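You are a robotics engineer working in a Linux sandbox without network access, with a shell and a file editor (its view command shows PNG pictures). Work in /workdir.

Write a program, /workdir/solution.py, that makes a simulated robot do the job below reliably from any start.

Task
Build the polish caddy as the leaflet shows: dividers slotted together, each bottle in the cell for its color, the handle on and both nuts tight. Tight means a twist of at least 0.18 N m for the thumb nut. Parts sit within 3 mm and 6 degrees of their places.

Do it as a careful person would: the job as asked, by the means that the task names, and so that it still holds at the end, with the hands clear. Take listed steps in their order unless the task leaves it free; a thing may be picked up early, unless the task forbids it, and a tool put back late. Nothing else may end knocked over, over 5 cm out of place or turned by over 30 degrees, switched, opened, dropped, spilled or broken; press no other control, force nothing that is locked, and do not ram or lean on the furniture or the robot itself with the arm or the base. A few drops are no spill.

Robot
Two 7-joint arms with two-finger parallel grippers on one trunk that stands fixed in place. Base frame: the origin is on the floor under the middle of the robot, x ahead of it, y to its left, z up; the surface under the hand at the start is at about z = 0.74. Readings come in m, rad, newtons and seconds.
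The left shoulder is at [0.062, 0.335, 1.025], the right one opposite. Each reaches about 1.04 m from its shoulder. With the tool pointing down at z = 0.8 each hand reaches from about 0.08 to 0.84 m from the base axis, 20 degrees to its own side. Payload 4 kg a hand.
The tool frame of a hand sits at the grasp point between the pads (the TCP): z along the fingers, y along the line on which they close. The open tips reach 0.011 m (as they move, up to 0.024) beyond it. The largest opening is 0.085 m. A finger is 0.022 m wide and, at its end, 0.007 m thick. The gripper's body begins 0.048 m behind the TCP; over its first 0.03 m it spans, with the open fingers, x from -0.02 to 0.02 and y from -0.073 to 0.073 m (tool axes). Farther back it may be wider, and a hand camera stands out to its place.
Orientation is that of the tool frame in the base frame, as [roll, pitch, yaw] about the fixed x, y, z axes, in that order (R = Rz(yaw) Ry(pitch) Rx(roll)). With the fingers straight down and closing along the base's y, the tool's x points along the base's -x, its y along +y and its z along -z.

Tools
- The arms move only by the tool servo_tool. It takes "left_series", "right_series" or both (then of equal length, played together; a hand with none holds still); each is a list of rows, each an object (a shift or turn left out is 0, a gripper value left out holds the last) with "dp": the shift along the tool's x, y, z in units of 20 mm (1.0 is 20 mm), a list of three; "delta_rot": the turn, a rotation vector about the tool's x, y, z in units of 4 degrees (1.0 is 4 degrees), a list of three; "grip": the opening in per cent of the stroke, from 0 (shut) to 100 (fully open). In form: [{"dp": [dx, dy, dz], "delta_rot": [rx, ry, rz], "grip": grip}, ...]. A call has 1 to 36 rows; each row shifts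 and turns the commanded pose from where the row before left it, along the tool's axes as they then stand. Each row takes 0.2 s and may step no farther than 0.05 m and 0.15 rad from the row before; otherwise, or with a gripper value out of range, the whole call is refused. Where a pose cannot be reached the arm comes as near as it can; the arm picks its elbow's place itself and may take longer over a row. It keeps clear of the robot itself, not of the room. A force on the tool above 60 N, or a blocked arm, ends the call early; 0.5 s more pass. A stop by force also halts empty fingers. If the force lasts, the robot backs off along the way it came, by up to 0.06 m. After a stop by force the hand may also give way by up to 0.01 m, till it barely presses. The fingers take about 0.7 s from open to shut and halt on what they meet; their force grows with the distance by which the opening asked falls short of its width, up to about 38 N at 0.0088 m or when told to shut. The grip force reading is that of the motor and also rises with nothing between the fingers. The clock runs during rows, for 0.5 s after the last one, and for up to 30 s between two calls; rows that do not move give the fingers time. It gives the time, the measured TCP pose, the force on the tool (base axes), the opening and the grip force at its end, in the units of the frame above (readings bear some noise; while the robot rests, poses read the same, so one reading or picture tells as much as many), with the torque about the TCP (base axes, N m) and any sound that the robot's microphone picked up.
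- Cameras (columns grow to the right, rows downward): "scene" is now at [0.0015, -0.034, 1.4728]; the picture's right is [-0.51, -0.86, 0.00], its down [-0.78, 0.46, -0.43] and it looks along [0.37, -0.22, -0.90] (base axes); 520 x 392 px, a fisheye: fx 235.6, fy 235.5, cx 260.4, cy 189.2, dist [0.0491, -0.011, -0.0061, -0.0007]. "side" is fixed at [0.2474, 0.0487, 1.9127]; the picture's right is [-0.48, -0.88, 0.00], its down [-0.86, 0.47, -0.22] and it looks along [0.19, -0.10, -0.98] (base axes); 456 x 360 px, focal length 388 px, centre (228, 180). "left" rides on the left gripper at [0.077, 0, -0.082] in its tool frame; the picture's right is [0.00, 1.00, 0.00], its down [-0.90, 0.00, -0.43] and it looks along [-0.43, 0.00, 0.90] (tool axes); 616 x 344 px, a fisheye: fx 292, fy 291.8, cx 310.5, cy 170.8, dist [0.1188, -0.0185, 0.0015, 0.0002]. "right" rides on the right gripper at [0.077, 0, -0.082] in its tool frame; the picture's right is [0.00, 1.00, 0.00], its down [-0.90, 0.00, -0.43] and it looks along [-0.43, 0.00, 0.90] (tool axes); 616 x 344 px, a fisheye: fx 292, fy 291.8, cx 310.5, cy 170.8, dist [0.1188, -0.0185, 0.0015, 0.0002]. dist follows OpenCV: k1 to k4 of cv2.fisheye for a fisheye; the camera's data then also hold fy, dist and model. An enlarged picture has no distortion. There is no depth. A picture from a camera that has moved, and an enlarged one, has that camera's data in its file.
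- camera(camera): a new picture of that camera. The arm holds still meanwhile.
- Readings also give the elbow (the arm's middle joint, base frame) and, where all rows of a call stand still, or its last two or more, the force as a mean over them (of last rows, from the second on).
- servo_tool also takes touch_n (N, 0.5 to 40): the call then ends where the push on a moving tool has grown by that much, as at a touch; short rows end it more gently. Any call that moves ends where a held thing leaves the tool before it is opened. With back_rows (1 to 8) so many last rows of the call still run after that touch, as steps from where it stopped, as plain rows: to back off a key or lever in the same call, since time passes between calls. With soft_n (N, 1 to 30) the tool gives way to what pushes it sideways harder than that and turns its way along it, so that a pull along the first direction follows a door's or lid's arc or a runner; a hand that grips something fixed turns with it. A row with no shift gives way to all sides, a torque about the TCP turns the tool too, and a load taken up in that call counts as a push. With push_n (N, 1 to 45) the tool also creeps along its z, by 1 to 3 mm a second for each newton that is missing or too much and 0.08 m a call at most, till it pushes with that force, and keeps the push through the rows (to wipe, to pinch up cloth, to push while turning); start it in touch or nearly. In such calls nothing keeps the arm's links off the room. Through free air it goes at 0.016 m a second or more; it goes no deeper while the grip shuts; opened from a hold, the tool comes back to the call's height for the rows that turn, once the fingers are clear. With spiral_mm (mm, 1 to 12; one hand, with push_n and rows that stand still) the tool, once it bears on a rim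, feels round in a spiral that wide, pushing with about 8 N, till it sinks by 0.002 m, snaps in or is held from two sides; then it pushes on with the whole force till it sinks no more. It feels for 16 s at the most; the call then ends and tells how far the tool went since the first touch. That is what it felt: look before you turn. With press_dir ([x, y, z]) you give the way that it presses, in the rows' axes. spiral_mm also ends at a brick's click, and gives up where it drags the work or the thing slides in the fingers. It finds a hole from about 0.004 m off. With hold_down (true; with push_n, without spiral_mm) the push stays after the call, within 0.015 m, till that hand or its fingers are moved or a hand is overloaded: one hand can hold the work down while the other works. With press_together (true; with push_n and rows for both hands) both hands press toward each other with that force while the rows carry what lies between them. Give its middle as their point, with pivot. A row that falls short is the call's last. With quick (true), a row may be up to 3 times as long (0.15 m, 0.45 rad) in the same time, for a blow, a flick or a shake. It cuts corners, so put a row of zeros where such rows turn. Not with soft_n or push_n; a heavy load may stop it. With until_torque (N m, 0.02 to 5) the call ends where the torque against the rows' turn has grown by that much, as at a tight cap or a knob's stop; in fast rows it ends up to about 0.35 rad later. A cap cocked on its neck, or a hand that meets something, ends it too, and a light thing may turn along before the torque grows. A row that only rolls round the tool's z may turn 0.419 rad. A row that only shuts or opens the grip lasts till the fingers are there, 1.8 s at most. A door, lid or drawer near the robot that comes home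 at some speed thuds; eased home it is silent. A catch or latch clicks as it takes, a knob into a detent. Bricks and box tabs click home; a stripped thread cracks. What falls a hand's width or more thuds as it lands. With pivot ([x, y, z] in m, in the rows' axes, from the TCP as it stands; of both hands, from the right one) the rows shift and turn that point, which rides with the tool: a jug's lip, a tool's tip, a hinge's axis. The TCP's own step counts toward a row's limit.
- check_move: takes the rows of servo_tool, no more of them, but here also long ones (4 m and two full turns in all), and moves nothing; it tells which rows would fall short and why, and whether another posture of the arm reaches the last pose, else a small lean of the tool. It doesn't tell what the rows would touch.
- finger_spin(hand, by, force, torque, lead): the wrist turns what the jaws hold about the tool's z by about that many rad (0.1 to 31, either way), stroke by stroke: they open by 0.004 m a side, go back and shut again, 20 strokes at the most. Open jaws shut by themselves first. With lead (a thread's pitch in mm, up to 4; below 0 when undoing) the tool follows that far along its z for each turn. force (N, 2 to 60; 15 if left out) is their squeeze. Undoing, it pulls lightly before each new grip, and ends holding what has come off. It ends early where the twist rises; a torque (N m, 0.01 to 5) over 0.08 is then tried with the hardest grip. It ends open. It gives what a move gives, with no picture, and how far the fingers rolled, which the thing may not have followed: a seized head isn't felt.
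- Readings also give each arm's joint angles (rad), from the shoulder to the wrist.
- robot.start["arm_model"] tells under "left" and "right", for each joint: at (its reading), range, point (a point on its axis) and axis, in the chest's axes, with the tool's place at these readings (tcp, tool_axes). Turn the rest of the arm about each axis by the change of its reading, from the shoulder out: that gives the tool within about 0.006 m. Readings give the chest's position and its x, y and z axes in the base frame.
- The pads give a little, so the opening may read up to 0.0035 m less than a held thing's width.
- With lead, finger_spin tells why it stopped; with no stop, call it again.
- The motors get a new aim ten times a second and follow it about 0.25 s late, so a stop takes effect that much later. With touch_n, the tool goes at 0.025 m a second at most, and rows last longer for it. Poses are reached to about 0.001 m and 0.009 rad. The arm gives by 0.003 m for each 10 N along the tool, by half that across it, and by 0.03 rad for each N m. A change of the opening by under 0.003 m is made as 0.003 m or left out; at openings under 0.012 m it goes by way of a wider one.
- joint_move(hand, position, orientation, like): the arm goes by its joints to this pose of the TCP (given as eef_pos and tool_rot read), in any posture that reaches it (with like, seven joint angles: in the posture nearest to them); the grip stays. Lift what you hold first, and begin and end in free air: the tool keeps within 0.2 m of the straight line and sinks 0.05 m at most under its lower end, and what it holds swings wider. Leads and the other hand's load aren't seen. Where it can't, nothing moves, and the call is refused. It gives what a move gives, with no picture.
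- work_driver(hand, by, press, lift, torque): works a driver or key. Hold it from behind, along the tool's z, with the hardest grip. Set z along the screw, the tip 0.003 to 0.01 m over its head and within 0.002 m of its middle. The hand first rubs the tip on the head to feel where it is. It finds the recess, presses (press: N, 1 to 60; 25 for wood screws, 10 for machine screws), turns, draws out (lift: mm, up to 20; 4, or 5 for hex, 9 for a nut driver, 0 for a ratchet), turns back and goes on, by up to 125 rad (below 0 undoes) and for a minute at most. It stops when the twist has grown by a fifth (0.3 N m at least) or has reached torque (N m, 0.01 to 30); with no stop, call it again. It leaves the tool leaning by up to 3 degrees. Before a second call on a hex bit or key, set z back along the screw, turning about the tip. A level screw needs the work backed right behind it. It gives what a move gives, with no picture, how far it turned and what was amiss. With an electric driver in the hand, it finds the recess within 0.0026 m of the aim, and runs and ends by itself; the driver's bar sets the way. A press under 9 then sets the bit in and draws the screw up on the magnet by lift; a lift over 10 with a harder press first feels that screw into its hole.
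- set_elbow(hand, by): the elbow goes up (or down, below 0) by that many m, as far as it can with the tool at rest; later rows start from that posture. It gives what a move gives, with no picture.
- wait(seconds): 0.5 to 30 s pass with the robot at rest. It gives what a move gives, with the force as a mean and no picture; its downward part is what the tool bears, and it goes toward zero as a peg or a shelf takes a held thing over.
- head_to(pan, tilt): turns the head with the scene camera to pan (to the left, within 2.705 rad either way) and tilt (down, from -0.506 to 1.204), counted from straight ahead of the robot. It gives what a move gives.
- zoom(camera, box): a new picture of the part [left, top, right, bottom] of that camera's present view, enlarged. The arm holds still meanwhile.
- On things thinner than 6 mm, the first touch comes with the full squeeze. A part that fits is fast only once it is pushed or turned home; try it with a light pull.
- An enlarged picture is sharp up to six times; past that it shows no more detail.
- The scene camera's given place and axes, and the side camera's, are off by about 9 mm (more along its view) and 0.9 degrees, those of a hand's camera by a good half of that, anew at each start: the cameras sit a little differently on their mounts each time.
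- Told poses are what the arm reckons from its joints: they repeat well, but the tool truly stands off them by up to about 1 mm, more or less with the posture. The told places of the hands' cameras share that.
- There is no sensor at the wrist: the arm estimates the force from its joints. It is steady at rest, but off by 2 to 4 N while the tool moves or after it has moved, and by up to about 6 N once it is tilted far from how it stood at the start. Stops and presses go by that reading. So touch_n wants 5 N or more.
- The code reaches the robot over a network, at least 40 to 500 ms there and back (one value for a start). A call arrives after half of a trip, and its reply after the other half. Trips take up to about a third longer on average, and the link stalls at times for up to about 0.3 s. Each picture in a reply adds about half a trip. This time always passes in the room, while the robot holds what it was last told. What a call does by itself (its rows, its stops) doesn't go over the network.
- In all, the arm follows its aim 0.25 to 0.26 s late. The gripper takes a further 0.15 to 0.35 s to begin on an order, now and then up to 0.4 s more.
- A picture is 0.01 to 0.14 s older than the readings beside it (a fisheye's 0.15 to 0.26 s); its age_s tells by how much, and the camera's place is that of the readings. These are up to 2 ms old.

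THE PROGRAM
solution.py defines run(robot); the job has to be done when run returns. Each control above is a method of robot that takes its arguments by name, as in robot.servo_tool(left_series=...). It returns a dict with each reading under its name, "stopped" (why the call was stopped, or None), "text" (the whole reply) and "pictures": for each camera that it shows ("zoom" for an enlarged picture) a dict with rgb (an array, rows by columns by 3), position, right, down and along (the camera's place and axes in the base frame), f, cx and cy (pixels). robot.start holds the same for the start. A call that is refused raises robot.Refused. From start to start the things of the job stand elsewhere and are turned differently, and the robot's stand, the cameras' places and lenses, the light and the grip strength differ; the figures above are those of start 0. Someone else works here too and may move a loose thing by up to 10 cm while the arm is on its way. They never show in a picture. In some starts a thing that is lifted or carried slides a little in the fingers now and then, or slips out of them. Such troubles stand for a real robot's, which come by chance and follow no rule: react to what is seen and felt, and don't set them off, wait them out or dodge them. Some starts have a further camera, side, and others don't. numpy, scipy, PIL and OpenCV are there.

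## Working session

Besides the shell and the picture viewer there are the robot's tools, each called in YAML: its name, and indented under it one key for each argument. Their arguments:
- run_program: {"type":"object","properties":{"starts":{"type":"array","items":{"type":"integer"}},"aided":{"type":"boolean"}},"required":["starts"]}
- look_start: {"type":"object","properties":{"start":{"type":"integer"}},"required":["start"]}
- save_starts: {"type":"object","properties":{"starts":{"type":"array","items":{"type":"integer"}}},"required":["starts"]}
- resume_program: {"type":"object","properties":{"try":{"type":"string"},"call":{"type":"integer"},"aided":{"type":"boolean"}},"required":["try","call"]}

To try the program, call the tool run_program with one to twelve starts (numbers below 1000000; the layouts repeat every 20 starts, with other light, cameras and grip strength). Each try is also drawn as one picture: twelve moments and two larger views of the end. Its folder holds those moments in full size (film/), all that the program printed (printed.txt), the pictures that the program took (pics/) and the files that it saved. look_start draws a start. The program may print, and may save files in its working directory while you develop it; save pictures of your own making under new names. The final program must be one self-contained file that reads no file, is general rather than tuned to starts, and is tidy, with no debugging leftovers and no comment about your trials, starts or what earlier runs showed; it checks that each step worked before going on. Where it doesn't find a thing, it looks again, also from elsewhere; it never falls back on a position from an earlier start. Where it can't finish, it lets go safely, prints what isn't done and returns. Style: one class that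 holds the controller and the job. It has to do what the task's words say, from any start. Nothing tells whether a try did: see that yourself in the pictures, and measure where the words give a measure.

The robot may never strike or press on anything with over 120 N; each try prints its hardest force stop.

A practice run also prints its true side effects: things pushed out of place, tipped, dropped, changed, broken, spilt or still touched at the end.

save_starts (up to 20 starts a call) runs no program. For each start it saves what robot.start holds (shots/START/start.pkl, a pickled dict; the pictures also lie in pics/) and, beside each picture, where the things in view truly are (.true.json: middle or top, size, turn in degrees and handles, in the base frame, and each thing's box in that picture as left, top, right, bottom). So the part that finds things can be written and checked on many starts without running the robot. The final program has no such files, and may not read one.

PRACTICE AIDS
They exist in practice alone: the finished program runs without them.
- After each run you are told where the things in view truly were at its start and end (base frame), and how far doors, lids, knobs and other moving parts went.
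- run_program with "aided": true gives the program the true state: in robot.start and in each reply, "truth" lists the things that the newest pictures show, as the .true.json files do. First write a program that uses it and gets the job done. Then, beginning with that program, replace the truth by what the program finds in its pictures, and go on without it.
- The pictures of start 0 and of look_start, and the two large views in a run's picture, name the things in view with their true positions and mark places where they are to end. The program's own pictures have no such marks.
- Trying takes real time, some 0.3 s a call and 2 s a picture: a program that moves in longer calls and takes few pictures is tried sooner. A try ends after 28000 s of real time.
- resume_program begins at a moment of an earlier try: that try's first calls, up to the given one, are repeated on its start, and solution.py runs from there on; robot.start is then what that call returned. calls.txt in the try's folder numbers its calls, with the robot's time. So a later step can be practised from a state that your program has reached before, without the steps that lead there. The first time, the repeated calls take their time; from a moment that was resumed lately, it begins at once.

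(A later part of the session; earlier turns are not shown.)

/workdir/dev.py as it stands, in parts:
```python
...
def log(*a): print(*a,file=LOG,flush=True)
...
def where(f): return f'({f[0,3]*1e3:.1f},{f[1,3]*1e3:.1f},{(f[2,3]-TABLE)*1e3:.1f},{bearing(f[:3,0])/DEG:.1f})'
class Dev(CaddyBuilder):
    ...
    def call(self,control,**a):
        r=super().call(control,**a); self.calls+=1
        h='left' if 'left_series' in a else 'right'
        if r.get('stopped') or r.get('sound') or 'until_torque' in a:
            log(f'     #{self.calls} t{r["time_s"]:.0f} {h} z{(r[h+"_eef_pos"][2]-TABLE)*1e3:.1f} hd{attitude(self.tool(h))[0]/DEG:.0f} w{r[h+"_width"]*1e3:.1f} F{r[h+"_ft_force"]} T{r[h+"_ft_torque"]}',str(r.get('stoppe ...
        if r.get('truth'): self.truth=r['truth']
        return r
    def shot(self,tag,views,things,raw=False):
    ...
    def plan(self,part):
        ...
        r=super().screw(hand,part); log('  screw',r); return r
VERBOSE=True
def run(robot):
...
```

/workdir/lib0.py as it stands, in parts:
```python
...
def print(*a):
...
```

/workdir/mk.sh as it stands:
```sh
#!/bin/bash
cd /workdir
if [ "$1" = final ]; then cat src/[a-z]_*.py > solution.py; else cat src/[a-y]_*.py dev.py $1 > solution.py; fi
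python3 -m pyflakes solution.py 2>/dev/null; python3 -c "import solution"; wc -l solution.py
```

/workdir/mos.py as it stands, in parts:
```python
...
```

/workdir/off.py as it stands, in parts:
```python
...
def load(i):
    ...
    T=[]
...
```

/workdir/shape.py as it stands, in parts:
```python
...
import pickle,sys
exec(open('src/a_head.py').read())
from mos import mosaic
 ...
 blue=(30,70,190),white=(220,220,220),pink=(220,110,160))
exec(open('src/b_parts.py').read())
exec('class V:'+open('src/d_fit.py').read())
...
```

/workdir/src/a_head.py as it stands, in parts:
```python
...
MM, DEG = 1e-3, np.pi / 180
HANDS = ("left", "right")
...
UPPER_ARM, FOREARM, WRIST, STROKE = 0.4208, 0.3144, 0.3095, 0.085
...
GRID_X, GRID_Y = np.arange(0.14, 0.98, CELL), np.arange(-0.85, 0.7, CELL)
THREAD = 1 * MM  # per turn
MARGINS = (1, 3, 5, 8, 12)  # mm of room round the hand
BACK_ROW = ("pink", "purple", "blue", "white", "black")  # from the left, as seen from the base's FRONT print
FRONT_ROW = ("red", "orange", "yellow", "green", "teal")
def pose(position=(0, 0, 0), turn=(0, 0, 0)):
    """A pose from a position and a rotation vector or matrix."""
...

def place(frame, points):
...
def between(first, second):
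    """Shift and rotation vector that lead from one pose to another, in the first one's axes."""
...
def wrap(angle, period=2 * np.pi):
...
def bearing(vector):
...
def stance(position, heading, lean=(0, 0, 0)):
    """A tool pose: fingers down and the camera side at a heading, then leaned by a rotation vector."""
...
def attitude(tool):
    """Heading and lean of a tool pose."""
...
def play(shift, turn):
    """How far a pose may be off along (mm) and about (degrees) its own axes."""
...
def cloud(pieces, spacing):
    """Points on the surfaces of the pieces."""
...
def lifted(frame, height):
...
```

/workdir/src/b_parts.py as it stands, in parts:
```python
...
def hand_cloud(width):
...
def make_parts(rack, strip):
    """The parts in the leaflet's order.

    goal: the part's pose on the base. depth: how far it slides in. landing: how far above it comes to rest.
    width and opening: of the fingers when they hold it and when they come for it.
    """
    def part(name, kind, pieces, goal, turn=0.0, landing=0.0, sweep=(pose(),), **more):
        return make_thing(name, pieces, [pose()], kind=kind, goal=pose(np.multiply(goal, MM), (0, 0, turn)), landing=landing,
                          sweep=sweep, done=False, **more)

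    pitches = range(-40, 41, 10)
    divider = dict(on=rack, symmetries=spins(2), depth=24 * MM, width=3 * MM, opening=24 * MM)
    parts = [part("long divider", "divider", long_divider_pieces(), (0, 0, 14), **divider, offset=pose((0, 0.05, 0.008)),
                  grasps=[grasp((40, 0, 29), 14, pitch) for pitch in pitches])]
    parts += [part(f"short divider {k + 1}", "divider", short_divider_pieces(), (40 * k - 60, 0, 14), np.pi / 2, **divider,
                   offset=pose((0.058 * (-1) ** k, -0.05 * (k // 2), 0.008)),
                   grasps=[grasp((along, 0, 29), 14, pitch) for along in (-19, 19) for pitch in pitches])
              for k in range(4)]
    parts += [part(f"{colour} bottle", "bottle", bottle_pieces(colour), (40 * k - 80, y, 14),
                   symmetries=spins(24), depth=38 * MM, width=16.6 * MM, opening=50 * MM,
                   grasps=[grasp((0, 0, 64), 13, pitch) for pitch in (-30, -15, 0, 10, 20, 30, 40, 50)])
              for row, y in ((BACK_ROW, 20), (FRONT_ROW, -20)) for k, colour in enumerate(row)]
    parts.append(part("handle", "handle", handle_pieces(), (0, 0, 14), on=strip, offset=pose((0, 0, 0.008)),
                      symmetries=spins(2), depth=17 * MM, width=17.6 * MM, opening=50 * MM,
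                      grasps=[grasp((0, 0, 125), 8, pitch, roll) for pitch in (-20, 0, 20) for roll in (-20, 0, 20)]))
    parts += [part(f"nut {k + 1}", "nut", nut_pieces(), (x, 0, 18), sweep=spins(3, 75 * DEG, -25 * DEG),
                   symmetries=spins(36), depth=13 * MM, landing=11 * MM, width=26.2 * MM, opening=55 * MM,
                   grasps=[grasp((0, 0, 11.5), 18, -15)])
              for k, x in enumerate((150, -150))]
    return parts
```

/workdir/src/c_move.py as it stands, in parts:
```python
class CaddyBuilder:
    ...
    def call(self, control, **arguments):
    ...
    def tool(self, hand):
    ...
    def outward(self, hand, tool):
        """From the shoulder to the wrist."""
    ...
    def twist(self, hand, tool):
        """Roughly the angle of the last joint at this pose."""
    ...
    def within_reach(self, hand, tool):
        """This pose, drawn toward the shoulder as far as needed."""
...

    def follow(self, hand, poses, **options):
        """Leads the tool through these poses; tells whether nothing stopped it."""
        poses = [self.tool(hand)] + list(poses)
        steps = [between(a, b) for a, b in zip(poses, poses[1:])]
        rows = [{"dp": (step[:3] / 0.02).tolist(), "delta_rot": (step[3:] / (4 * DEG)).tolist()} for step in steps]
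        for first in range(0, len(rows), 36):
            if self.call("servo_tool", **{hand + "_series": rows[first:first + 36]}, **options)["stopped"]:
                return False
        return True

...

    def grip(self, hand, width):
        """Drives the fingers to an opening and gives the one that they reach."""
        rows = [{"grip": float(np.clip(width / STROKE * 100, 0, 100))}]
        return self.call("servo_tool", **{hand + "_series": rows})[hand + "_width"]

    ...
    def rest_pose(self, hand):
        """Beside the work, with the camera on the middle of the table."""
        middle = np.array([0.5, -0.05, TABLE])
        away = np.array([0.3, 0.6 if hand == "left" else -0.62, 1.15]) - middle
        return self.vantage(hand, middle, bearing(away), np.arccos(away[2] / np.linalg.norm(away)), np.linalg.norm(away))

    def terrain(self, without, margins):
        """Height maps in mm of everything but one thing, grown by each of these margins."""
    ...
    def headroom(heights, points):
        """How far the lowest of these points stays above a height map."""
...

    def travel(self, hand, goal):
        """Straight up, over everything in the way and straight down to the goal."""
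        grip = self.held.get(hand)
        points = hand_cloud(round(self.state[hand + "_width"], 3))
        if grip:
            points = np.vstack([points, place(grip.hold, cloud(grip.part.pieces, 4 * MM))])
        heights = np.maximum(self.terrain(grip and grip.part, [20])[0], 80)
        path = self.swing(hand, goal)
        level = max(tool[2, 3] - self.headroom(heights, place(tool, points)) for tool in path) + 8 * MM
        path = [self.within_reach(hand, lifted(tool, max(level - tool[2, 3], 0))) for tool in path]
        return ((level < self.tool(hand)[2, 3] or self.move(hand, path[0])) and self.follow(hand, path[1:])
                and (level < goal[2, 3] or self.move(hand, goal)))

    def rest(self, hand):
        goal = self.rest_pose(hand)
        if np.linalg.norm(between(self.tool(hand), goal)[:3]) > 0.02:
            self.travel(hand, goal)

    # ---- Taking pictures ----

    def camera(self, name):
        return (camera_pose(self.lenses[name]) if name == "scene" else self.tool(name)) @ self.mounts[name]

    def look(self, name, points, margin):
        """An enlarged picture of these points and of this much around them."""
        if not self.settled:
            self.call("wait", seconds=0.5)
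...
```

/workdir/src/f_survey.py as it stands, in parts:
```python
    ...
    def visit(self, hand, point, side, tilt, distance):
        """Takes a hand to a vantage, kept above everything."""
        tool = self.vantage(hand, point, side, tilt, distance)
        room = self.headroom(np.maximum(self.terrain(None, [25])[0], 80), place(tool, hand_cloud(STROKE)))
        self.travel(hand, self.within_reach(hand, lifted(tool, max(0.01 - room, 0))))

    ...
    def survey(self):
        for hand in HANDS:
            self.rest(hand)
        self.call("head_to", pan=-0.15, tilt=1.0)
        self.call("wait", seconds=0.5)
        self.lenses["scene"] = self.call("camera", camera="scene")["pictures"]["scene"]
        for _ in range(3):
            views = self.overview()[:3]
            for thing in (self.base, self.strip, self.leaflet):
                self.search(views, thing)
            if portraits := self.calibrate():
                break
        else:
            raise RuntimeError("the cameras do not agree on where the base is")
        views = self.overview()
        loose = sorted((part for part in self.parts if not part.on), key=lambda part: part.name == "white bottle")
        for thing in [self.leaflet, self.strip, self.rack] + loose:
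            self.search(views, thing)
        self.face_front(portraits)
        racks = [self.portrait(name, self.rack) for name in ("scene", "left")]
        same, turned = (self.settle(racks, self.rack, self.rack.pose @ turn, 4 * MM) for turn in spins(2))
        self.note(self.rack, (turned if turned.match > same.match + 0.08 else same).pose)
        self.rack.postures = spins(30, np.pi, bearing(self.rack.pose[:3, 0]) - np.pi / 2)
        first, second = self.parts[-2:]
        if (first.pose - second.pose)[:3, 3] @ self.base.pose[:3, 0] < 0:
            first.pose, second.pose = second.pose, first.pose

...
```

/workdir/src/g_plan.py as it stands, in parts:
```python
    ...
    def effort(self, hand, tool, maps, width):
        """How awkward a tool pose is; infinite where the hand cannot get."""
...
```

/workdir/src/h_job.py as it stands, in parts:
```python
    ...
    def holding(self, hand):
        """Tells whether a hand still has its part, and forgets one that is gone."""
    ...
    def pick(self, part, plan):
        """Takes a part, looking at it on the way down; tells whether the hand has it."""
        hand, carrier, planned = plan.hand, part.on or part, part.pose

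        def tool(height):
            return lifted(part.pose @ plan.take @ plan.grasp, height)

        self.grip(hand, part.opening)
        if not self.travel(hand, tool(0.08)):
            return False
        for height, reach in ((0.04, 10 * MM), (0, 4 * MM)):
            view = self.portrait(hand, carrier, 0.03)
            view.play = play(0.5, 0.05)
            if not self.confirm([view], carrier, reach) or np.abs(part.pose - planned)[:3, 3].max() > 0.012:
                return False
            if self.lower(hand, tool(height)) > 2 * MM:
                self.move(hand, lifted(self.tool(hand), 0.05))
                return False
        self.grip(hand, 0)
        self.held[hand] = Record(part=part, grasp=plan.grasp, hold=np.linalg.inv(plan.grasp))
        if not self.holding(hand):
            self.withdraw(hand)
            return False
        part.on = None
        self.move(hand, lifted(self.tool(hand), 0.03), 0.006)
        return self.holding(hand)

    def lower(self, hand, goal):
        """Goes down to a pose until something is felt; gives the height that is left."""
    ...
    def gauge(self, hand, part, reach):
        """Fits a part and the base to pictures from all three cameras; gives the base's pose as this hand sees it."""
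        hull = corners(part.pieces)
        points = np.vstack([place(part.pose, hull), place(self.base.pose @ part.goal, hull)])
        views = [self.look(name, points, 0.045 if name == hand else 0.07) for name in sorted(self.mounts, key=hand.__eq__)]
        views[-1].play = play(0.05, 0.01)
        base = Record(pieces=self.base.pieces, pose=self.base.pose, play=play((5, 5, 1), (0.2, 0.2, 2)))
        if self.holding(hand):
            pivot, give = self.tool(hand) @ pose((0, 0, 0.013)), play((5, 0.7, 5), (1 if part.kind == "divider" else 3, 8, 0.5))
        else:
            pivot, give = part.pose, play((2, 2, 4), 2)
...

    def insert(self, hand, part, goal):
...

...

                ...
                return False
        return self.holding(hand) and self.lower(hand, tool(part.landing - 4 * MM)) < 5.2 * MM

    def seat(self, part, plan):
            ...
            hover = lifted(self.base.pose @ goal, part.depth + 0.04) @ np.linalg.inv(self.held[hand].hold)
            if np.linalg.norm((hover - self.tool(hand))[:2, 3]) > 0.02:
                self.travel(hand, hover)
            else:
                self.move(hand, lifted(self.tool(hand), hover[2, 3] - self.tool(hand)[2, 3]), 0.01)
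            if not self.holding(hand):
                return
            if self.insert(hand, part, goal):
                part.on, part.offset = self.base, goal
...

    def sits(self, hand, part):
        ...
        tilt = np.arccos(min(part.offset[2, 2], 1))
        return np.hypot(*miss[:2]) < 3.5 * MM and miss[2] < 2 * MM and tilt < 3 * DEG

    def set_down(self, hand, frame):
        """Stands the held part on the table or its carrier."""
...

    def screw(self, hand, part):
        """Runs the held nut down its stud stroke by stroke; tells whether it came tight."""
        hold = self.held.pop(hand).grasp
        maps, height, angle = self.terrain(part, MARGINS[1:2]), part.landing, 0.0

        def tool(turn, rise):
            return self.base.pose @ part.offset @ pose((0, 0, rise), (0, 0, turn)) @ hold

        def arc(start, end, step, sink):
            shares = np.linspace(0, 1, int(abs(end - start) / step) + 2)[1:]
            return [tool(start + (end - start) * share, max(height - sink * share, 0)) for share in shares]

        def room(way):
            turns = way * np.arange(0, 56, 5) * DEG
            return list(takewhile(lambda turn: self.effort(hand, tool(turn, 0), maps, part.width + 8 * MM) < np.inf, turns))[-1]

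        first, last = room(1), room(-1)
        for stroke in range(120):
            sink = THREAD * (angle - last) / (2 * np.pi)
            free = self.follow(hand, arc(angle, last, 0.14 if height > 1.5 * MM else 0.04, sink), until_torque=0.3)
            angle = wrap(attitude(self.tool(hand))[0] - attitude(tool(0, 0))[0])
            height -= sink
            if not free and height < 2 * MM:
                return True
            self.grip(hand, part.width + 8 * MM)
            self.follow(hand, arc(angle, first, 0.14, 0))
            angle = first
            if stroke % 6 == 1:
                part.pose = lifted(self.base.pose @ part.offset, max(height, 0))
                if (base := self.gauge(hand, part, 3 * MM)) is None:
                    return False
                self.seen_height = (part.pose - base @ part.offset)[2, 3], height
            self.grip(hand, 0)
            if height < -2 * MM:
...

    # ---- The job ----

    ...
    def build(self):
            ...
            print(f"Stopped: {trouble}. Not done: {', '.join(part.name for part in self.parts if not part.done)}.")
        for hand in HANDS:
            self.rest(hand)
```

View /workdir/runs/017_start0/132_gauge_nut_1.jpg

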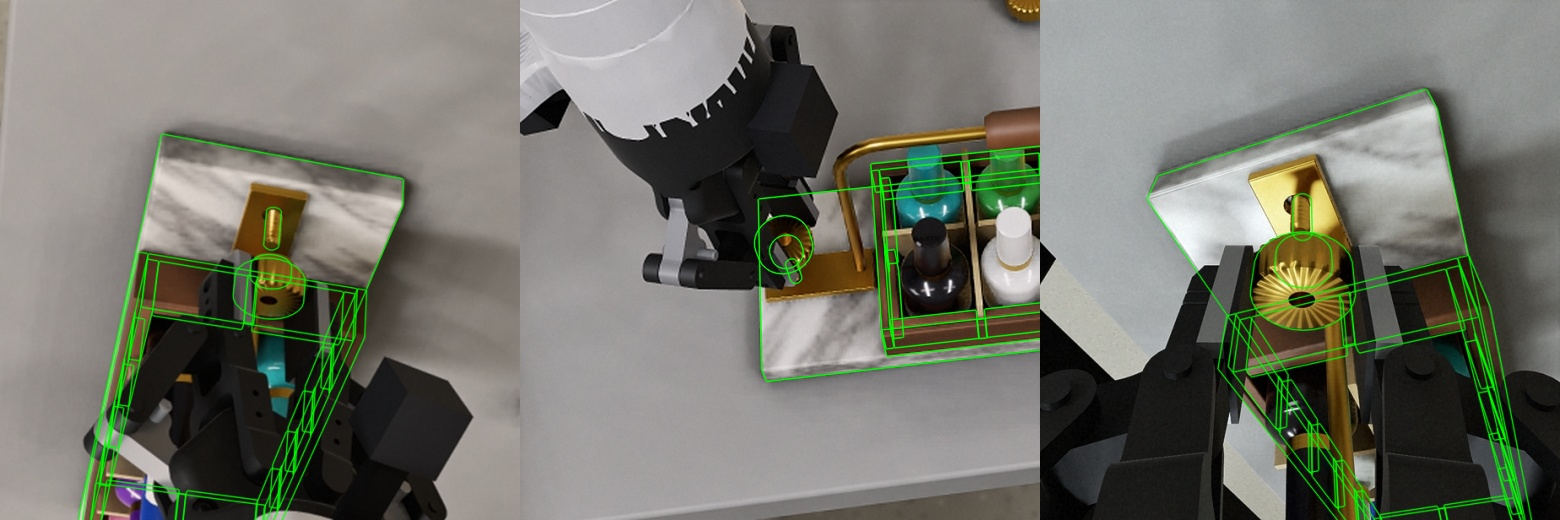

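View /workdir/runs/017_start0/film/11_1497s.png

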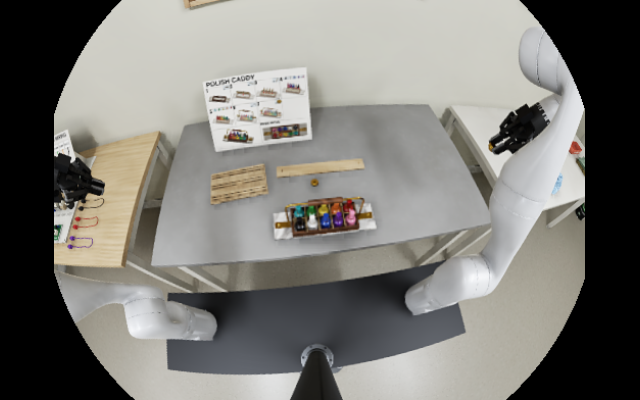

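```bash
cd /workdir; cp -r src src_017 && python3 - <<'EOF'
import re
p='src/c_move.py'; s=open(p).read()
a=s.index('    def follow('); b=s.index('    def grip(')
s=s[:a]+'''    def follow(self, hand, poses, stride=0.045, **options):
        """Leads the tool straight from pose to pose; tells whether nothing stopped it."""
        marks = [self.tool(hand)]
        for goal in poses:
            start, step = marks[-1], between(marks[-1], goal)
            count = int(max(np.linalg.norm(step[:3]) / stride, np.linalg.norm(step[3:]) / 0.145)) + 1
            marks += [start @ pose(*np.split(step * k / count, 2)) for k in range(1, count + 1)]
        steps = [between(a, b) for a, b in zip(marks, marks[1:])]
        rows = [{"dp": (step[:3] / 0.02).tolist(), "delta_rot": (step[3:] / (4 * DEG)).tolist()} for step in steps]
        for first in range(0, len(rows), 36):
            if self.call("servo_tool", **{hand + "_series": rows[first:first + 36]}, **options)["stopped"]:
                return False
        return True

    def move(self, hand, goal, stride=0.03, **options):
        return self.follow(hand, [goal], stride, **options)

    def swing(self, hand, goal):
        """Poses from here to the goal: the wrist goes round the shoulder, and the last joint stays in its range."""
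        def polar(tool):
            span = self.outward(hand, tool)
            return np.r_[np.hypot(*span[:2]), bearing(span), span[2], self.twist(hand, tool), attitude(tool)[1]]

        start, end = polar(self.tool(hand)), polar(goal)
        joint = self.senses[hand] * self.state[hand + "_joint angles"][6]
        start[3] = joint + wrap(start[3] - joint)
        change = end - start
        way = np.linalg.norm(change[:3] * (1, max(start[0], end[0]), 1))
        count = int(max(way / 0.04, (abs(change[1] + change[3]) + np.linalg.norm(change[4:])) / 0.135)) + 2
        return [stance(self.shoulders[hand] + (radius * np.cos(side), radius * np.sin(side), height), side + twist, lean)
                @ pose((0, 0, WRIST)) for radius, side, height, twist, *lean in np.linspace(start, end, count)]

'''+s[b:]
a=s.index('    def travel('); b=s.index('    # ---- Taking pictures')
s=s[:a]+'''    def skyline(self, without=None):
        """A height map to stay above when under way: over any bottle, and over the handle until that is found."""
        return np.maximum(self.terrain(without, [25])[0], 80 if self.strip.name in self.things else 150)

    def travel(self, hand, goal):
        """Straight up, over everything in the way and straight down to the goal; tells whether the hand got there."""
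        grip = self.held.get(hand)
        points = hand_cloud(round(self.state[hand + "_width"], 3))
        if grip:
            points = np.vstack([points, place(grip.hold, cloud(grip.part.pieces, 4 * MM))])
        heights, path = self.skyline(grip and grip.part), self.swing(hand, goal)
        level = max(tool[2, 3] - self.headroom(heights, place(tool, points)) for tool in path) + 8 * MM
        path = [self.within_reach(hand, lifted(tool, max(level - tool[2, 3], 0))) for tool in path]
        return ((level < self.tool(hand)[2, 3] or self.move(hand, path[0])) and self.follow(hand, path[1:])
                and (level < goal[2, 3] or self.move(hand, goal)) and self.is_at(hand, goal))

    def is_at(self, hand, goal):
        return (np.abs(between(self.tool(hand), goal)) < play(12, 4)).all()

    def rest(self, hand):
        """Takes a hand out of the way, with its elbow up and, if empty, its fingers out of its camera's sight."""
        goal = self.rest_pose(hand)
        if not self.is_at(hand, goal):
            self.travel(hand, goal)
        if abs(self.state[hand + "_joint angles"][2]) > 40 * DEG and self.tool(hand)[2, 3] > goal[2, 3] - 0.05:
            side = bearing(self.outward(hand, goal)) * (1 if hand == "right" else -1)
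            self.call("joint_move", hand=hand, position=goal[:3, 3].tolist(),
                      orientation=Rotation.from_matrix(goal[:3, :3]).as_euler("xyz").tolist(),
                      like=[side, 0.4, 0, 1.3, 0, 1.3, self.senses[hand] * self.twist(hand, goal)])
        if hand not in self.held and self.state[hand + "_width"] < STROKE - 5 * MM:
            self.grip(hand, STROKE)

'''+s[b:]
s=s.replace('away = np.array([0.3, 0.6 if','away = np.array([0.38, 0.6 if')
open(p,'w').write(s)

p='src/f_survey.py'; s=open(p).read()
s=s.replace('self.headroom(np.maximum(self.terrain(None, [25])[0], 80), place','self.headroom(self.skyline(), place')
s=s.replace('for thing in (self.base, self.strip, self.leaflet):','for thing in (self.leaflet, self.base):')
open(p,'w').write(s)
EOF
python3 - <<'EOF'
import pickle,numpy as np
st=pickle.load(open('/workdir/shots/0/start.pkl','rb'))
for h in ('left','right'):
    a=st['arm_model'][h]
    print(h,{k:np.round(v,3).tolist() for k,v in a.items()})
EOF
cat off.py | head -40; cat u11.py
```

```text
# offline harness on the survey data
import pickle,sys,glob,time
from mos import mosaic
src=''.join(open(f).read() for f in sorted(glob.glob('/workdir/src/[a-y]_*.py')))
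exec(compile(src,'built','exec'))
np.set_printoptions(precision=2,suppress=True,linewidth=200)
def load(i):
    V,truth,mounts,lenses,shoulders=pickle.load(open(f'data/{i}/views.pkl','rb'))
    c=CaddyBuilder.__new__(CaddyBuilder); c.things={}; c.held={}; c.mounts=mounts; c.lenses=lenses; c.shoulders=shoulders
    T=[]
    for t in truth:
        if not any(t['centre']==u['centre'] for u in T): T.append(t)
    return c,V,T
def draw(c,v,things,scale=1,colour=(0,255,0)):
    im=np.ascontiguousarray(v.rgb[:,:,::-1]).copy()
    if scale!=1: im=cv2.resize(im,None,fx=scale,fy=scale,interpolation=cv2.INTER_CUBIC)
    for t in things:
        for p in t.pieces:
            uv,d=c.pixels(v,place(t.pose,p.points))
            if d.min()<0.01 or np.abs(uv).max()>5e3: continue
            h=cv2.convexHull(((uv+.5)*scale-.5).astype(np.float32))
            cv2.polylines(im,[np.round(h*16).astype(np.int32)],True,colour,1,cv2.LINE_AA,4)
    return im
def ray(v,uv): return v.pose[:3,:3]@np.r_[(np.array(uv)-v.centre)/v.f,1]
def onz(v,uv,z): d=ray(v,uv); o=v.pose[:3,3]; return o+d*(z-o[2])/d[2]
def tri(*obs):
    A=np.zeros((3,3)); b=np.zeros(3)
    for v,uv in obs:
        d=ray(v,uv); d/=np.linalg.norm(d); M=np.eye(3)-np.outer(d,d); A+=M; b+=M@v.pose[:3,3]
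    return np.linalg.solve(A,b)
from off import *
for i in map(int,sys.argv[1:]):
    c,V,T=load(i)
    c.base = make_thing("base", base_pieces(), spins(30, np.pi)); c.rack=make_thing("rack", rack_pieces(),0); c.strip=make_thing("strip", strip_pieces(),spins(45,np.pi)); c.leaflet=make_thing("leaflet", leaflet_pieces(),spins(24, 120 * DEG, -150 * DEG))
    c.parts=make_parts(c.rack,c.strip)
    views=[v for v in V if v.tag=='scene']
    for v in views: v.play=play(3,0.3); v.mount=None; v.likenesses={}
    old=c.settle; L=[]
    def settle(*a):
        t=old(*a); L.append(f'{t.match*100:.0f}'); return t
    c.settle=settle; line=f'{i}'
    for t in (c.leaflet,c.base,c.strip):
        L.clear(); ok=c.locate(views,t); line+=f' {t.name}{"" if ok else "!!!"} '+','.join(L)
    print(line,flush=True)Traceback (most recent call last):
  File "<stdin>", line 5, in <module>
    return _wrapfunc(a, 'round', decimals=decimals, out=out)
    return _wrapit(obj, method, *args, **kwds)
    result = getattr(arr, method)(*args, **kwds)
numpy._core._exceptions._UFuncOutputCastingError: Cannot cast ufunc 'multiply' output from dtype('float64') to dtype('bool') with casting rule 'same_kind'
```

```bash
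cd /workdir; grep -n "def skyline\|def is_at\|def swing" src/c_move.py; python3 - <<'EOF'
import pickle,numpy as np
st=pickle.load(open('/workdir/shots/0/start.pkl','rb'))
for h in ('left','right'):
    a=st['arm_model'][h]
    print(h,{k:(np.round(np.array(v,float),3).tolist()) for k,v in a.items() if k in('at','point','axis','tcp')})
EOF
cat u9.py
```

```text
78:    def swing(self, hand, goal):
122:    def skyline(self, without=None):
138:    def is_at(self, hand, goal):
left {'at': [0.433, 0.352, -0.451, 1.527, 0.156, 1.298, 2.241], 'point': [[0.06, 0.33, -0.128], [0.062, 0.335, 0.0], [0.131, 0.31, 0.198], [0.192, 0.276, 0.396], [0.312, 0.114, 0.341], [0.375, 0.034, 0.312], [0.374, 0.034, 0.145]], 'axis': [[0.0, 0.0, -1.0], [0.419, 0.908, 0.0], [0.313, -0.144, 0.939], [0.749, 0.645, -0.15], [0.597, -0.756, -0.268], [0.785, 0.62, -0.0], [0.0, -0.001, -1.0]], 'tcp': [0.374, 0.034, 0.003]}
right {'at': [0.767, 0.185, 1.227, 1.624, -0.175, 1.456, -2.667], 'point': [[0.06, -0.33, -0.128], [0.064, -0.334, 0.0], [0.096, -0.312, 0.207], [0.126, -0.279, 0.412], [0.313, -0.368, 0.388], [0.407, -0.416, 0.376], [0.407, -0.416, 0.208]], 'axis': [[0.0, 0.0, 1.0], [-0.694, 0.72, 0.0], [-0.132, -0.127, -0.983], [0.433, 0.885, -0.173], [-0.883, 0.454, 0.114], [0.458, 0.889, -0.0], [-0.001, 0.0, 1.0]], 'tcp': [0.407, -0.416, 0.066]}
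from off import *
class Fake:
    pass
for i in map(int,sys.argv[1:]):
    c,_,T=load(i); F=pickle.load(open(f'v/found_{i}.pkl','rb'))
    c.base = make_thing("base", base_pieces(), 0); c.rack=make_thing("rack", rack_pieces(),0); c.strip=make_thing("strip", strip_pieces(),0); c.leaflet=make_thing("leaflet", leaflet_pieces(),0)
    c.parts=make_parts(c.rack,c.strip)
    yaw=[t for t in T if t['name']=='caddy base'][0]['yaw']*DEG
    c.note(c.base,F['base']@pose(turn=(0,0,np.pi*(np.cos(bearing(F['base'][:3,0])-yaw)<0))))
    for t in (c.rack,c.strip,c.leaflet): c.note(t,F[t.name])
    for p in c.parts:
        if p.kind=='bottle': c.note(p,F[p.name.split()[0]])
    n=sorted([F['nut0'],F['nut1']],key=lambda f:-f[:3,3]@c.base.pose[:3,0])
    c.note(c.parts[-2],n[0]); c.note(c.parts[-1],n[1])
    line=f'{i}:'; t0=time.time()
    for p in c.parts:
        for k in range(2):
            try: pl=c.plan(p)
            except RuntimeError as e: line+=f' {p.name[:3]}!!!!'; break
            lean=np.linalg.norm(attitude(pl.grasp)[1])/DEG
            line+=f' {p.name[:3]} {pl.hand[0].upper()}{lean:.0f}/{pl.effort:.0f}'+('>' if pl.stop is not None else '')
            if pl.stop is None: break
            c.note(p,pl.stop)
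        p.on,p.offset=c.base,p.goal; c.note(c.base,c.base.pose)
    print(line,f'{time.time()-t0:.0f}s',flush=True)
```

```bash
cd /workdir; python3 - <<'EOF'
p='src/h_job.py'; s=open(p).read()
s=s.replace('''            pivot, give = self.tool(hand) @ pose((0, 0, 0.013)), play((5, 0.7, 5), (1 if part.kind == "divider" else 3, 8, 0.5))''',
'''            pivot, give = self.tool(hand) @ pose((0, 0, 0.013)), play((5, 0.7, 5), (*part.sway, 0.5))''')
s=s.replace('self.lower(hand, tool(part.landing - 4 * MM)) < 5.2 * MM','self.lower(hand, tool(-5 * MM)) < part.landing + 9 * MM')
s=s.replace('''            if np.linalg.norm((hover - self.tool(hand))[:2, 3]) > 0.02:
                self.travel(hand, hover)
            else:
                self.move(hand, lifted(self.tool(hand), hover[2, 3] - self.tool(hand)[2, 3]), 0.01)
            if not self.holding(hand):
                return
''','''            if np.linalg.norm((hover - self.tool(hand))[:2, 3]) > 0.02:
                there = self.travel(hand, hover)
            else:
                there = self.move(hand, lifted(self.tool(hand), hover[2, 3] - self.tool(hand)[2, 3]), 0.01)
            if not (self.holding(hand) and there):
                return
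''')
s=s.replace('miss[2] < 2 * MM and','miss[2] < 3 * MM and')
s=s.replace('self.held[hand] = Record(part=part, grasp=plan.grasp, hold=np.linalg.inv(plan.grasp))',
 'self.held[hand] = Record(part=part, grasp=plan.grasp, hold=np.linalg.inv(plan.grasp), origin=part.pose @ plan.take)')
a=s.index('    def screw('); b=s.index('    # ---- The job')
s=s[:a]+'''    def screw(self, hand, part):
        """Runs the held nut down its stud stroke by stroke; tells whether it came tight."""
        def nut(turn, rise):
            return self.base.pose @ part.offset @ pose((0, 0, max(rise, 0)), (0, 0, turn))

        def arc(end, step, sink=0.0, **options):
            start = wrap(attitude(self.tool(hand))[0] - attitude(nut(0, 0) @ hold)[0])
            shares = np.linspace(0, 1, int(abs(end - start) / step) + 2)[1:]
            return self.follow(hand, [nut(start + (end - start) * share, height - sink * share) @ hold for share in shares], **options)

        def room(way):
            turns = way * np.arange(0, 61, 5) * DEG
            return list(takewhile(lambda turn: self.effort(hand, nut(turn, 0) @ ideal, maps, loose) < np.inf, turns))[-1]

        ideal, maps, height, loose = self.held.pop(hand).grasp, self.terrain(part, MARGINS[1:2]), part.landing, part.width + 8 * MM
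        hold, first, last = np.linalg.inv(nut(0, height)) @ self.tool(hand), room(1), room(-1)
        sink = THREAD * (first - last) / (2 * np.pi)
        arc(first, 0.135)
        for stroke in range(int(1.6 * part.depth / sink)):
            if not arc(last, 0.135 if height > 3 * MM else 0.045, sink, until_torque=TIGHT) and height < 3 * MM:
                return True
            self.grip(hand, loose)
            height, hold = height - sink, ideal
            if stroke % 4 == 0:
                part.pose = nut(0, height)
                if (base := self.gauge(hand, part, 3 * MM)) is None:
                    return False
                self.note_height((part.pose - base @ part.offset)[2, 3], height)
            arc(first, 0.135)
            self.grip(hand, 0)
        return False

'''+s[b:]
s=s.replace('''        for hand in HANDS:
            self.rest(hand)
''','''        for hand in HANDS:
            if self.holding(hand):
                self.set_down(hand, self.held[hand].origin)
            self.rest(hand)
''')
open(p,'w').write(s)
p='src/b_parts.py'; s=open(p).read()
s=s.replace('depth=24 * MM, width=3 * MM, opening=24 * MM)','depth=24 * MM, width=3 * MM, opening=24 * MM, sway=(1, 8))')
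s=s.replace('width=16.6 * MM, opening=50 * MM,','width=16.6 * MM, opening=50 * MM, sway=(3, 5),')
s=s.replace('width=17.6 * MM, opening=50 * MM,','width=17.6 * MM, opening=50 * MM, sway=(3, 3),')
s=s.replace('width=26.2 * MM, opening=55 * MM,','width=26.2 * MM, opening=55 * MM, sway=(0.5, 0.5),')
s=s.replace('''    width and opening: of the fingers when they hold it and when they come for it.
''','''    width and opening: of the fingers when they hold it and when they come for it.
    sway: how many degrees it may turn in them, about the tool's x and y.
''')
open(p,'w').write(s)
p='src/a_head.py'; s=open(p).read()
s=s.replace('THREAD = 1 * MM  # per turn\n','THREAD = 1 * MM  # per turn\nTIGHT = 0.3  # N m\n')
open(p,'w').write(s)
p='dev.py'; s=open(p).read()
s=s.replace("VERBOSE=True","""    def note_height(self,seen,height): log(f'   height seen {seen*1e3:.2f} counted {height*1e3:.2f}')
    def rest(self,hand):
        q=np.degrees(self.state[hand+'_joint angles']).round(); n=self.calls; super().rest(hand)
        if self.calls>n and abs(q[2])>25: log('   rest',hand,q,np.degrees(self.state[hand+'_joint angles']).round())
VERBOSE=True""")
s=s.replace("        if r.get('truth'): self.truth=r['truth']","        if r.get('truth'): self.truth=r['truth']\n        if control=='joint_move': log('   joint_move',a['hand'])")
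open(p,'w').write(s)
EOF
cat > x_nut.py <<'EOF'
class Nuts(Dev):
    def install(self,part):
        if part.kind in('handle','nut'): super().install(part)
    def screw(self,hand,part):
        log('  landed',where(self.tool(hand)),self.state[hand+'_ft_force']); 
        keep=part.offset
        self.gauge(hand,part,3*MM)
        r=super().screw(hand,part)
        def still():
            s=self.call('wait',seconds=1.0); log(f'    still hd{attitude(self.tool(hand))[0]/DEG:.1f}',s[hand+'_ft_force'],s[hand+'_ft_torque'],s.get('sound'),s['text'][-80:] if 'crack' in s['text'] else '')
        still()
        if part.name=='nut 2' and r:
            S=self.base.pose@keep
            for k in range(16):
                self.follow(hand,[S@pose(turn=(0,0,-1.5*DEG))@np.linalg.inv(S)@self.tool(hand)]); still()
        self.grip(hand,part.width+8*MM); still()
        return r
def run(robot):
    c=Nuts(robot); t0=time.time()
    try: c.build()
    except Exception: log(traceback.format_exc()); print(traceback.format_exc()[-400:])
    log('END',c.state['time_s'],c.calls,time.time()-t0,[p.name for p in c.parts if not p.done])
EOF
./mk.sh x_nut.py
```

```text
1275 solution.py
```

run_program:
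  starts: [1,3,4]
  aided: true

```text
start 1: the program ran to its end; ended at 307 s after 208 calls; force stops 0; side effects: none; picture: runs/018_start1/film.png
truly, at the start (base frame, m): caddy base middle [0.522, -0.004, 0.759], turned -87.0 degrees; long divider middle [0.568, 0.318, 0.767], turned -89.0 degrees; short divider middle [0.517, 0.376, 0.767], turned -89.0 degrees; short divider middle [0.519, 0.26, 0.767], turned -89.0 degrees; short divider middle [0.467, 0.375, 0.767], turned -89.0 degrees; short divider middle [0.469, 0.259, 0.767], turned -89.0 degrees; gel polish bottle middle [0.405, -0.244, 0.778], turned 73.0 degrees; gel polish bottle middle [0.367, -0.05, 0.778], turned -153.0 degrees; gel polish bottle middle [0.424, -0.177, 0.778], turned 131.0 degrees; gel polish bottle middle [0.695, -0.414, 0.778], turned 21.0 degrees; gel polish bottle middle [0.692, -0.143, 0.778], turned 77.0 degrees; gel polish bottle middle [0.55, -0.241, 0.778], turned -26.0 degrees; gel polish bottle middle [0.587, -0.391, 0.778], turned -70.0 degrees; gel polish bottle middle [0.627, -0.29, 0.778], turned 26.0 degrees; gel polish bottle middle [0.452, -0.346, 0.778], turned 67.0 degrees; gel polish bottle middle [0.368, 0.011, 0.778], turned -23.0 degrees
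truly, at the end (base frame, m): caddy base middle [0.465, -0.534, 0.778], turned -107.0 degrees; long divider middle [0.568, 0.318, 0.767], turned -89.0 degrees; short divider middle [0.517, 0.376, 0.767], turned -89.0 degrees; short divider middle [0.519, 0.26, 0.767], turned -89.0 degrees; short divider middle [0.467, 0.375, 0.767], turned -89.0 degrees; short divider middle [0.469, 0.259, 0.767], turned -89.0 degrees; gel polish bottle middle [0.405, -0.244, 0.778], turned 73.0 degrees; gel polish bottle middle [0.367, -0.05, 0.778], turned -153.0 degrees; gel polish bottle middle [0.424, -0.177, 0.778], turned 131.0 degrees; gel polish bottle middle [0.695, -0.414, 0.778], turned 21.0 degrees; gel polish bottle middle [0.692, -0.143, 0.778], turned 77.0 degrees; gel polish bottle middle [0.511, -0.436, 0.756], turned -80.0 degrees; gel polish bottle middle [0.587, -0.391, 0.778], turned -70.0 degrees; gel polish bottle middle [0.627, -0.29, 0.778], turned 26.0 degrees; gel polish bottle middle [0.429, -0.444, 0.757], turned 171.0 degrees; gel polish bottle middle [0.368, 0.011, 0.778], turned -23.0 degrees
Stopped: the base is not to be found. Not done: long divider, short divider 1, short divider 2, short divider 3, short divider 4, pink bottle, purple bottle, blue bottle, white bottle, black bottle, red bottle, orange bottle, yellow bottle, green bottle, teal bottle, nut 1, nut 2.

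start 3: the program ran to its end; ended at 357 s after 264 calls; force stops 0; side effects: pc red broken; picture: runs/018_start3/film.png
truly, at the start (base frame, m): caddy base middle [0.539, -0.127, 0.759], turned -89.0 degrees; long divider middle [0.499, 0.21, 0.767], turned -73.0 degrees; short divider middle [0.434, 0.251, 0.767], turned -73.0 degrees; short divider middle [0.468, 0.14, 0.767], turned -73.0 degrees; short divider middle [0.386, 0.237, 0.767], turned -73.0 degrees; short divider middle [0.42, 0.126, 0.767], turned -73.0 degrees; gel polish bottle middle [0.528, -0.495, 0.778], turned -150.0 degrees; gel polish bottle middle [0.365, -0.568, 0.778], turned 171.0 degrees; gel polish bottle middle [0.429, -0.548, 0.778], turned -21.0 degrees; gel polish bottle middle [0.71, -0.261, 0.778], turned 116.0 degrees; gel polish bottle middle [0.413, -0.378, 0.778], turned -107.0 degrees; gel polish bottle middle [0.38, -0.315, 0.778], turned 146.0 degrees; gel polish bottle middle [0.582, -0.356, 0.778], turned 3.0 degrees; gel polish bottle middle [0.766, -0.295, 0.778], turned 95.0 degrees; gel polish bottle middle [0.616, -0.514, 0.778], turned 53.0 degrees; gel polish bottle middle [0.38, 0.004, 0.778], turned 117.0 degrees
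truly, at the end (base frame, m): caddy base middle [0.522, -0.314, 0.759], turned -95.0 degrees; long divider middle [0.499, 0.21, 0.767], turned -73.0 degrees; short divider middle [0.434, 0.251, 0.767], turned -73.0 degrees; short divider middle [0.468, 0.14, 0.767], turned -73.0 degrees; short divider middle [0.386, 0.237, 0.767], turned -73.0 degrees; short divider middle [0.42, 0.126, 0.767], turned -73.0 degrees; gel polish bottle middle [-1.258, -17.635, -59.985], turned 28.0 degrees; gel polish bottle middle [0.365, -0.568, 0.778], turned 171.0 degrees; gel polish bottle middle [0.429, -0.548, 0.778], turned -21.0 degrees; gel polish bottle middle [0.71, -0.261, 0.778], turned 116.0 degrees; gel polish bottle middle [0.413, -0.378, 0.778], turned -107.0 degrees; gel polish bottle middle [0.38, -0.315, 0.778], turned 146.0 degrees; gel polish bottle middle [0.582, -0.356, 0.778], turned 3.0 degrees; gel polish bottle middle [0.766, -0.295, 0.778], turned 95.0 degrees; gel polish bottle middle [0.616, -0.514, 0.778], turned 53.0 degrees; gel polish bottle middle [0.38, 0.004, 0.778], turned 117.0 degrees
Stopped: the nut 1 is not to be found. Not done: long divider, short divider 1, short divider 2, short divider 3, short divider 4, pink bottle, purple bottle, blue bottle, white bottle, black bottle, red bottle, orange bottle, yellow bottle, green bottle, teal bottle, nut 1, nut 2.

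start 4: the program ran to its end; ended at 353 s after 199 calls; force stops 0; side effects: none; picture: runs/018_start4/film.png
truly, at the start (base frame, m): caddy base middle [0.584, -0.019, 0.759], turned 94.0 degrees; long divider middle [0.604, 0.298, 0.767], turned -81.0 degrees; short divider middle [0.546, 0.348, 0.767], turned -81.0 degrees; short divider middle [0.563, 0.233, 0.767], turned -81.0 degrees; short divider middle [0.496, 0.34, 0.767], turned -81.0 degrees; short divider middle [0.514, 0.226, 0.767], turned -81.0 degrees; gel polish bottle middle [0.577, -0.535, 0.778], turned -70.0 degrees; gel polish bottle middle [0.695, -0.226, 0.778], turned 66.0 degrees; gel polish bottle middle [0.485, -0.412, 0.778], turned 79.0 degrees; gel polish bottle middle [0.462, -0.028, 0.778], turned -126.0 degrees; gel polish bottle middle [0.417, -0.366, 0.778], turned -117.0 degrees; gel polish bottle middle [0.636, -0.396, 0.778], turned -39.0 degrees; gel polish bottle middle [0.456, -0.088, 0.778], turned 69.0 degrees; gel polish bottle middle [0.492, -0.328, 0.778], turned -33.0 degrees; gel polish bottle middle [0.488, -0.259, 0.778], turned 172.0 degrees; gel polish bottle middle [0.389, -0.011, 0.778], turned 110.0 degrees
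truly, at the end (base frame, m): caddy base middle [0.584, -0.019, 0.759], turned 94.0 degrees; long divider middle [0.604, 0.298, 0.767], turned -81.0 degrees; short divider middle [0.546, 0.348, 0.767], turned -81.0 degrees; short divider middle [0.563, 0.233, 0.767], turned -81.0 degrees; short divider middle [0.496, 0.34, 0.767], turned -81.0 degrees; short divider middle [0.514, 0.226, 0.767], turned -81.0 degrees; gel polish bottle middle [0.577, -0.535, 0.778], turned -70.0 degrees; gel polish bottle middle [0.695, -0.226, 0.778], turned 66.0 degrees; gel polish bottle middle [0.485, -0.412, 0.778], turned 79.0 degrees; gel polish bottle middle [0.462, -0.028, 0.778], turned -126.0 degrees; gel polish bottle middle [0.417, -0.366, 0.778], turned -117.0 degrees; gel polish bottle middle [0.636, -0.396, 0.778], turned -39.0 degrees; gel polish bottle middle [0.456, -0.088, 0.778], turned 69.0 degrees; gel polish bottle middle [0.492, -0.328, 0.778], turned -33.0 degrees; gel polish bottle middle [0.488, -0.259, 0.778], turned 172.0 degrees; gel polish bottle middle [0.389, -0.011, 0.778], turned 110.0 degrees
Stopped: the nut 1 does not go into its place. Not done: long divider, short divider 1, short divider 2, short divider 3, short divider 4, pink bottle, purple bottle, blue bottle, white bottle, black bottle, red bottle, orange bottle, yellow bottle, green bottle, teal bottle, nut 1, nut 2.
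```

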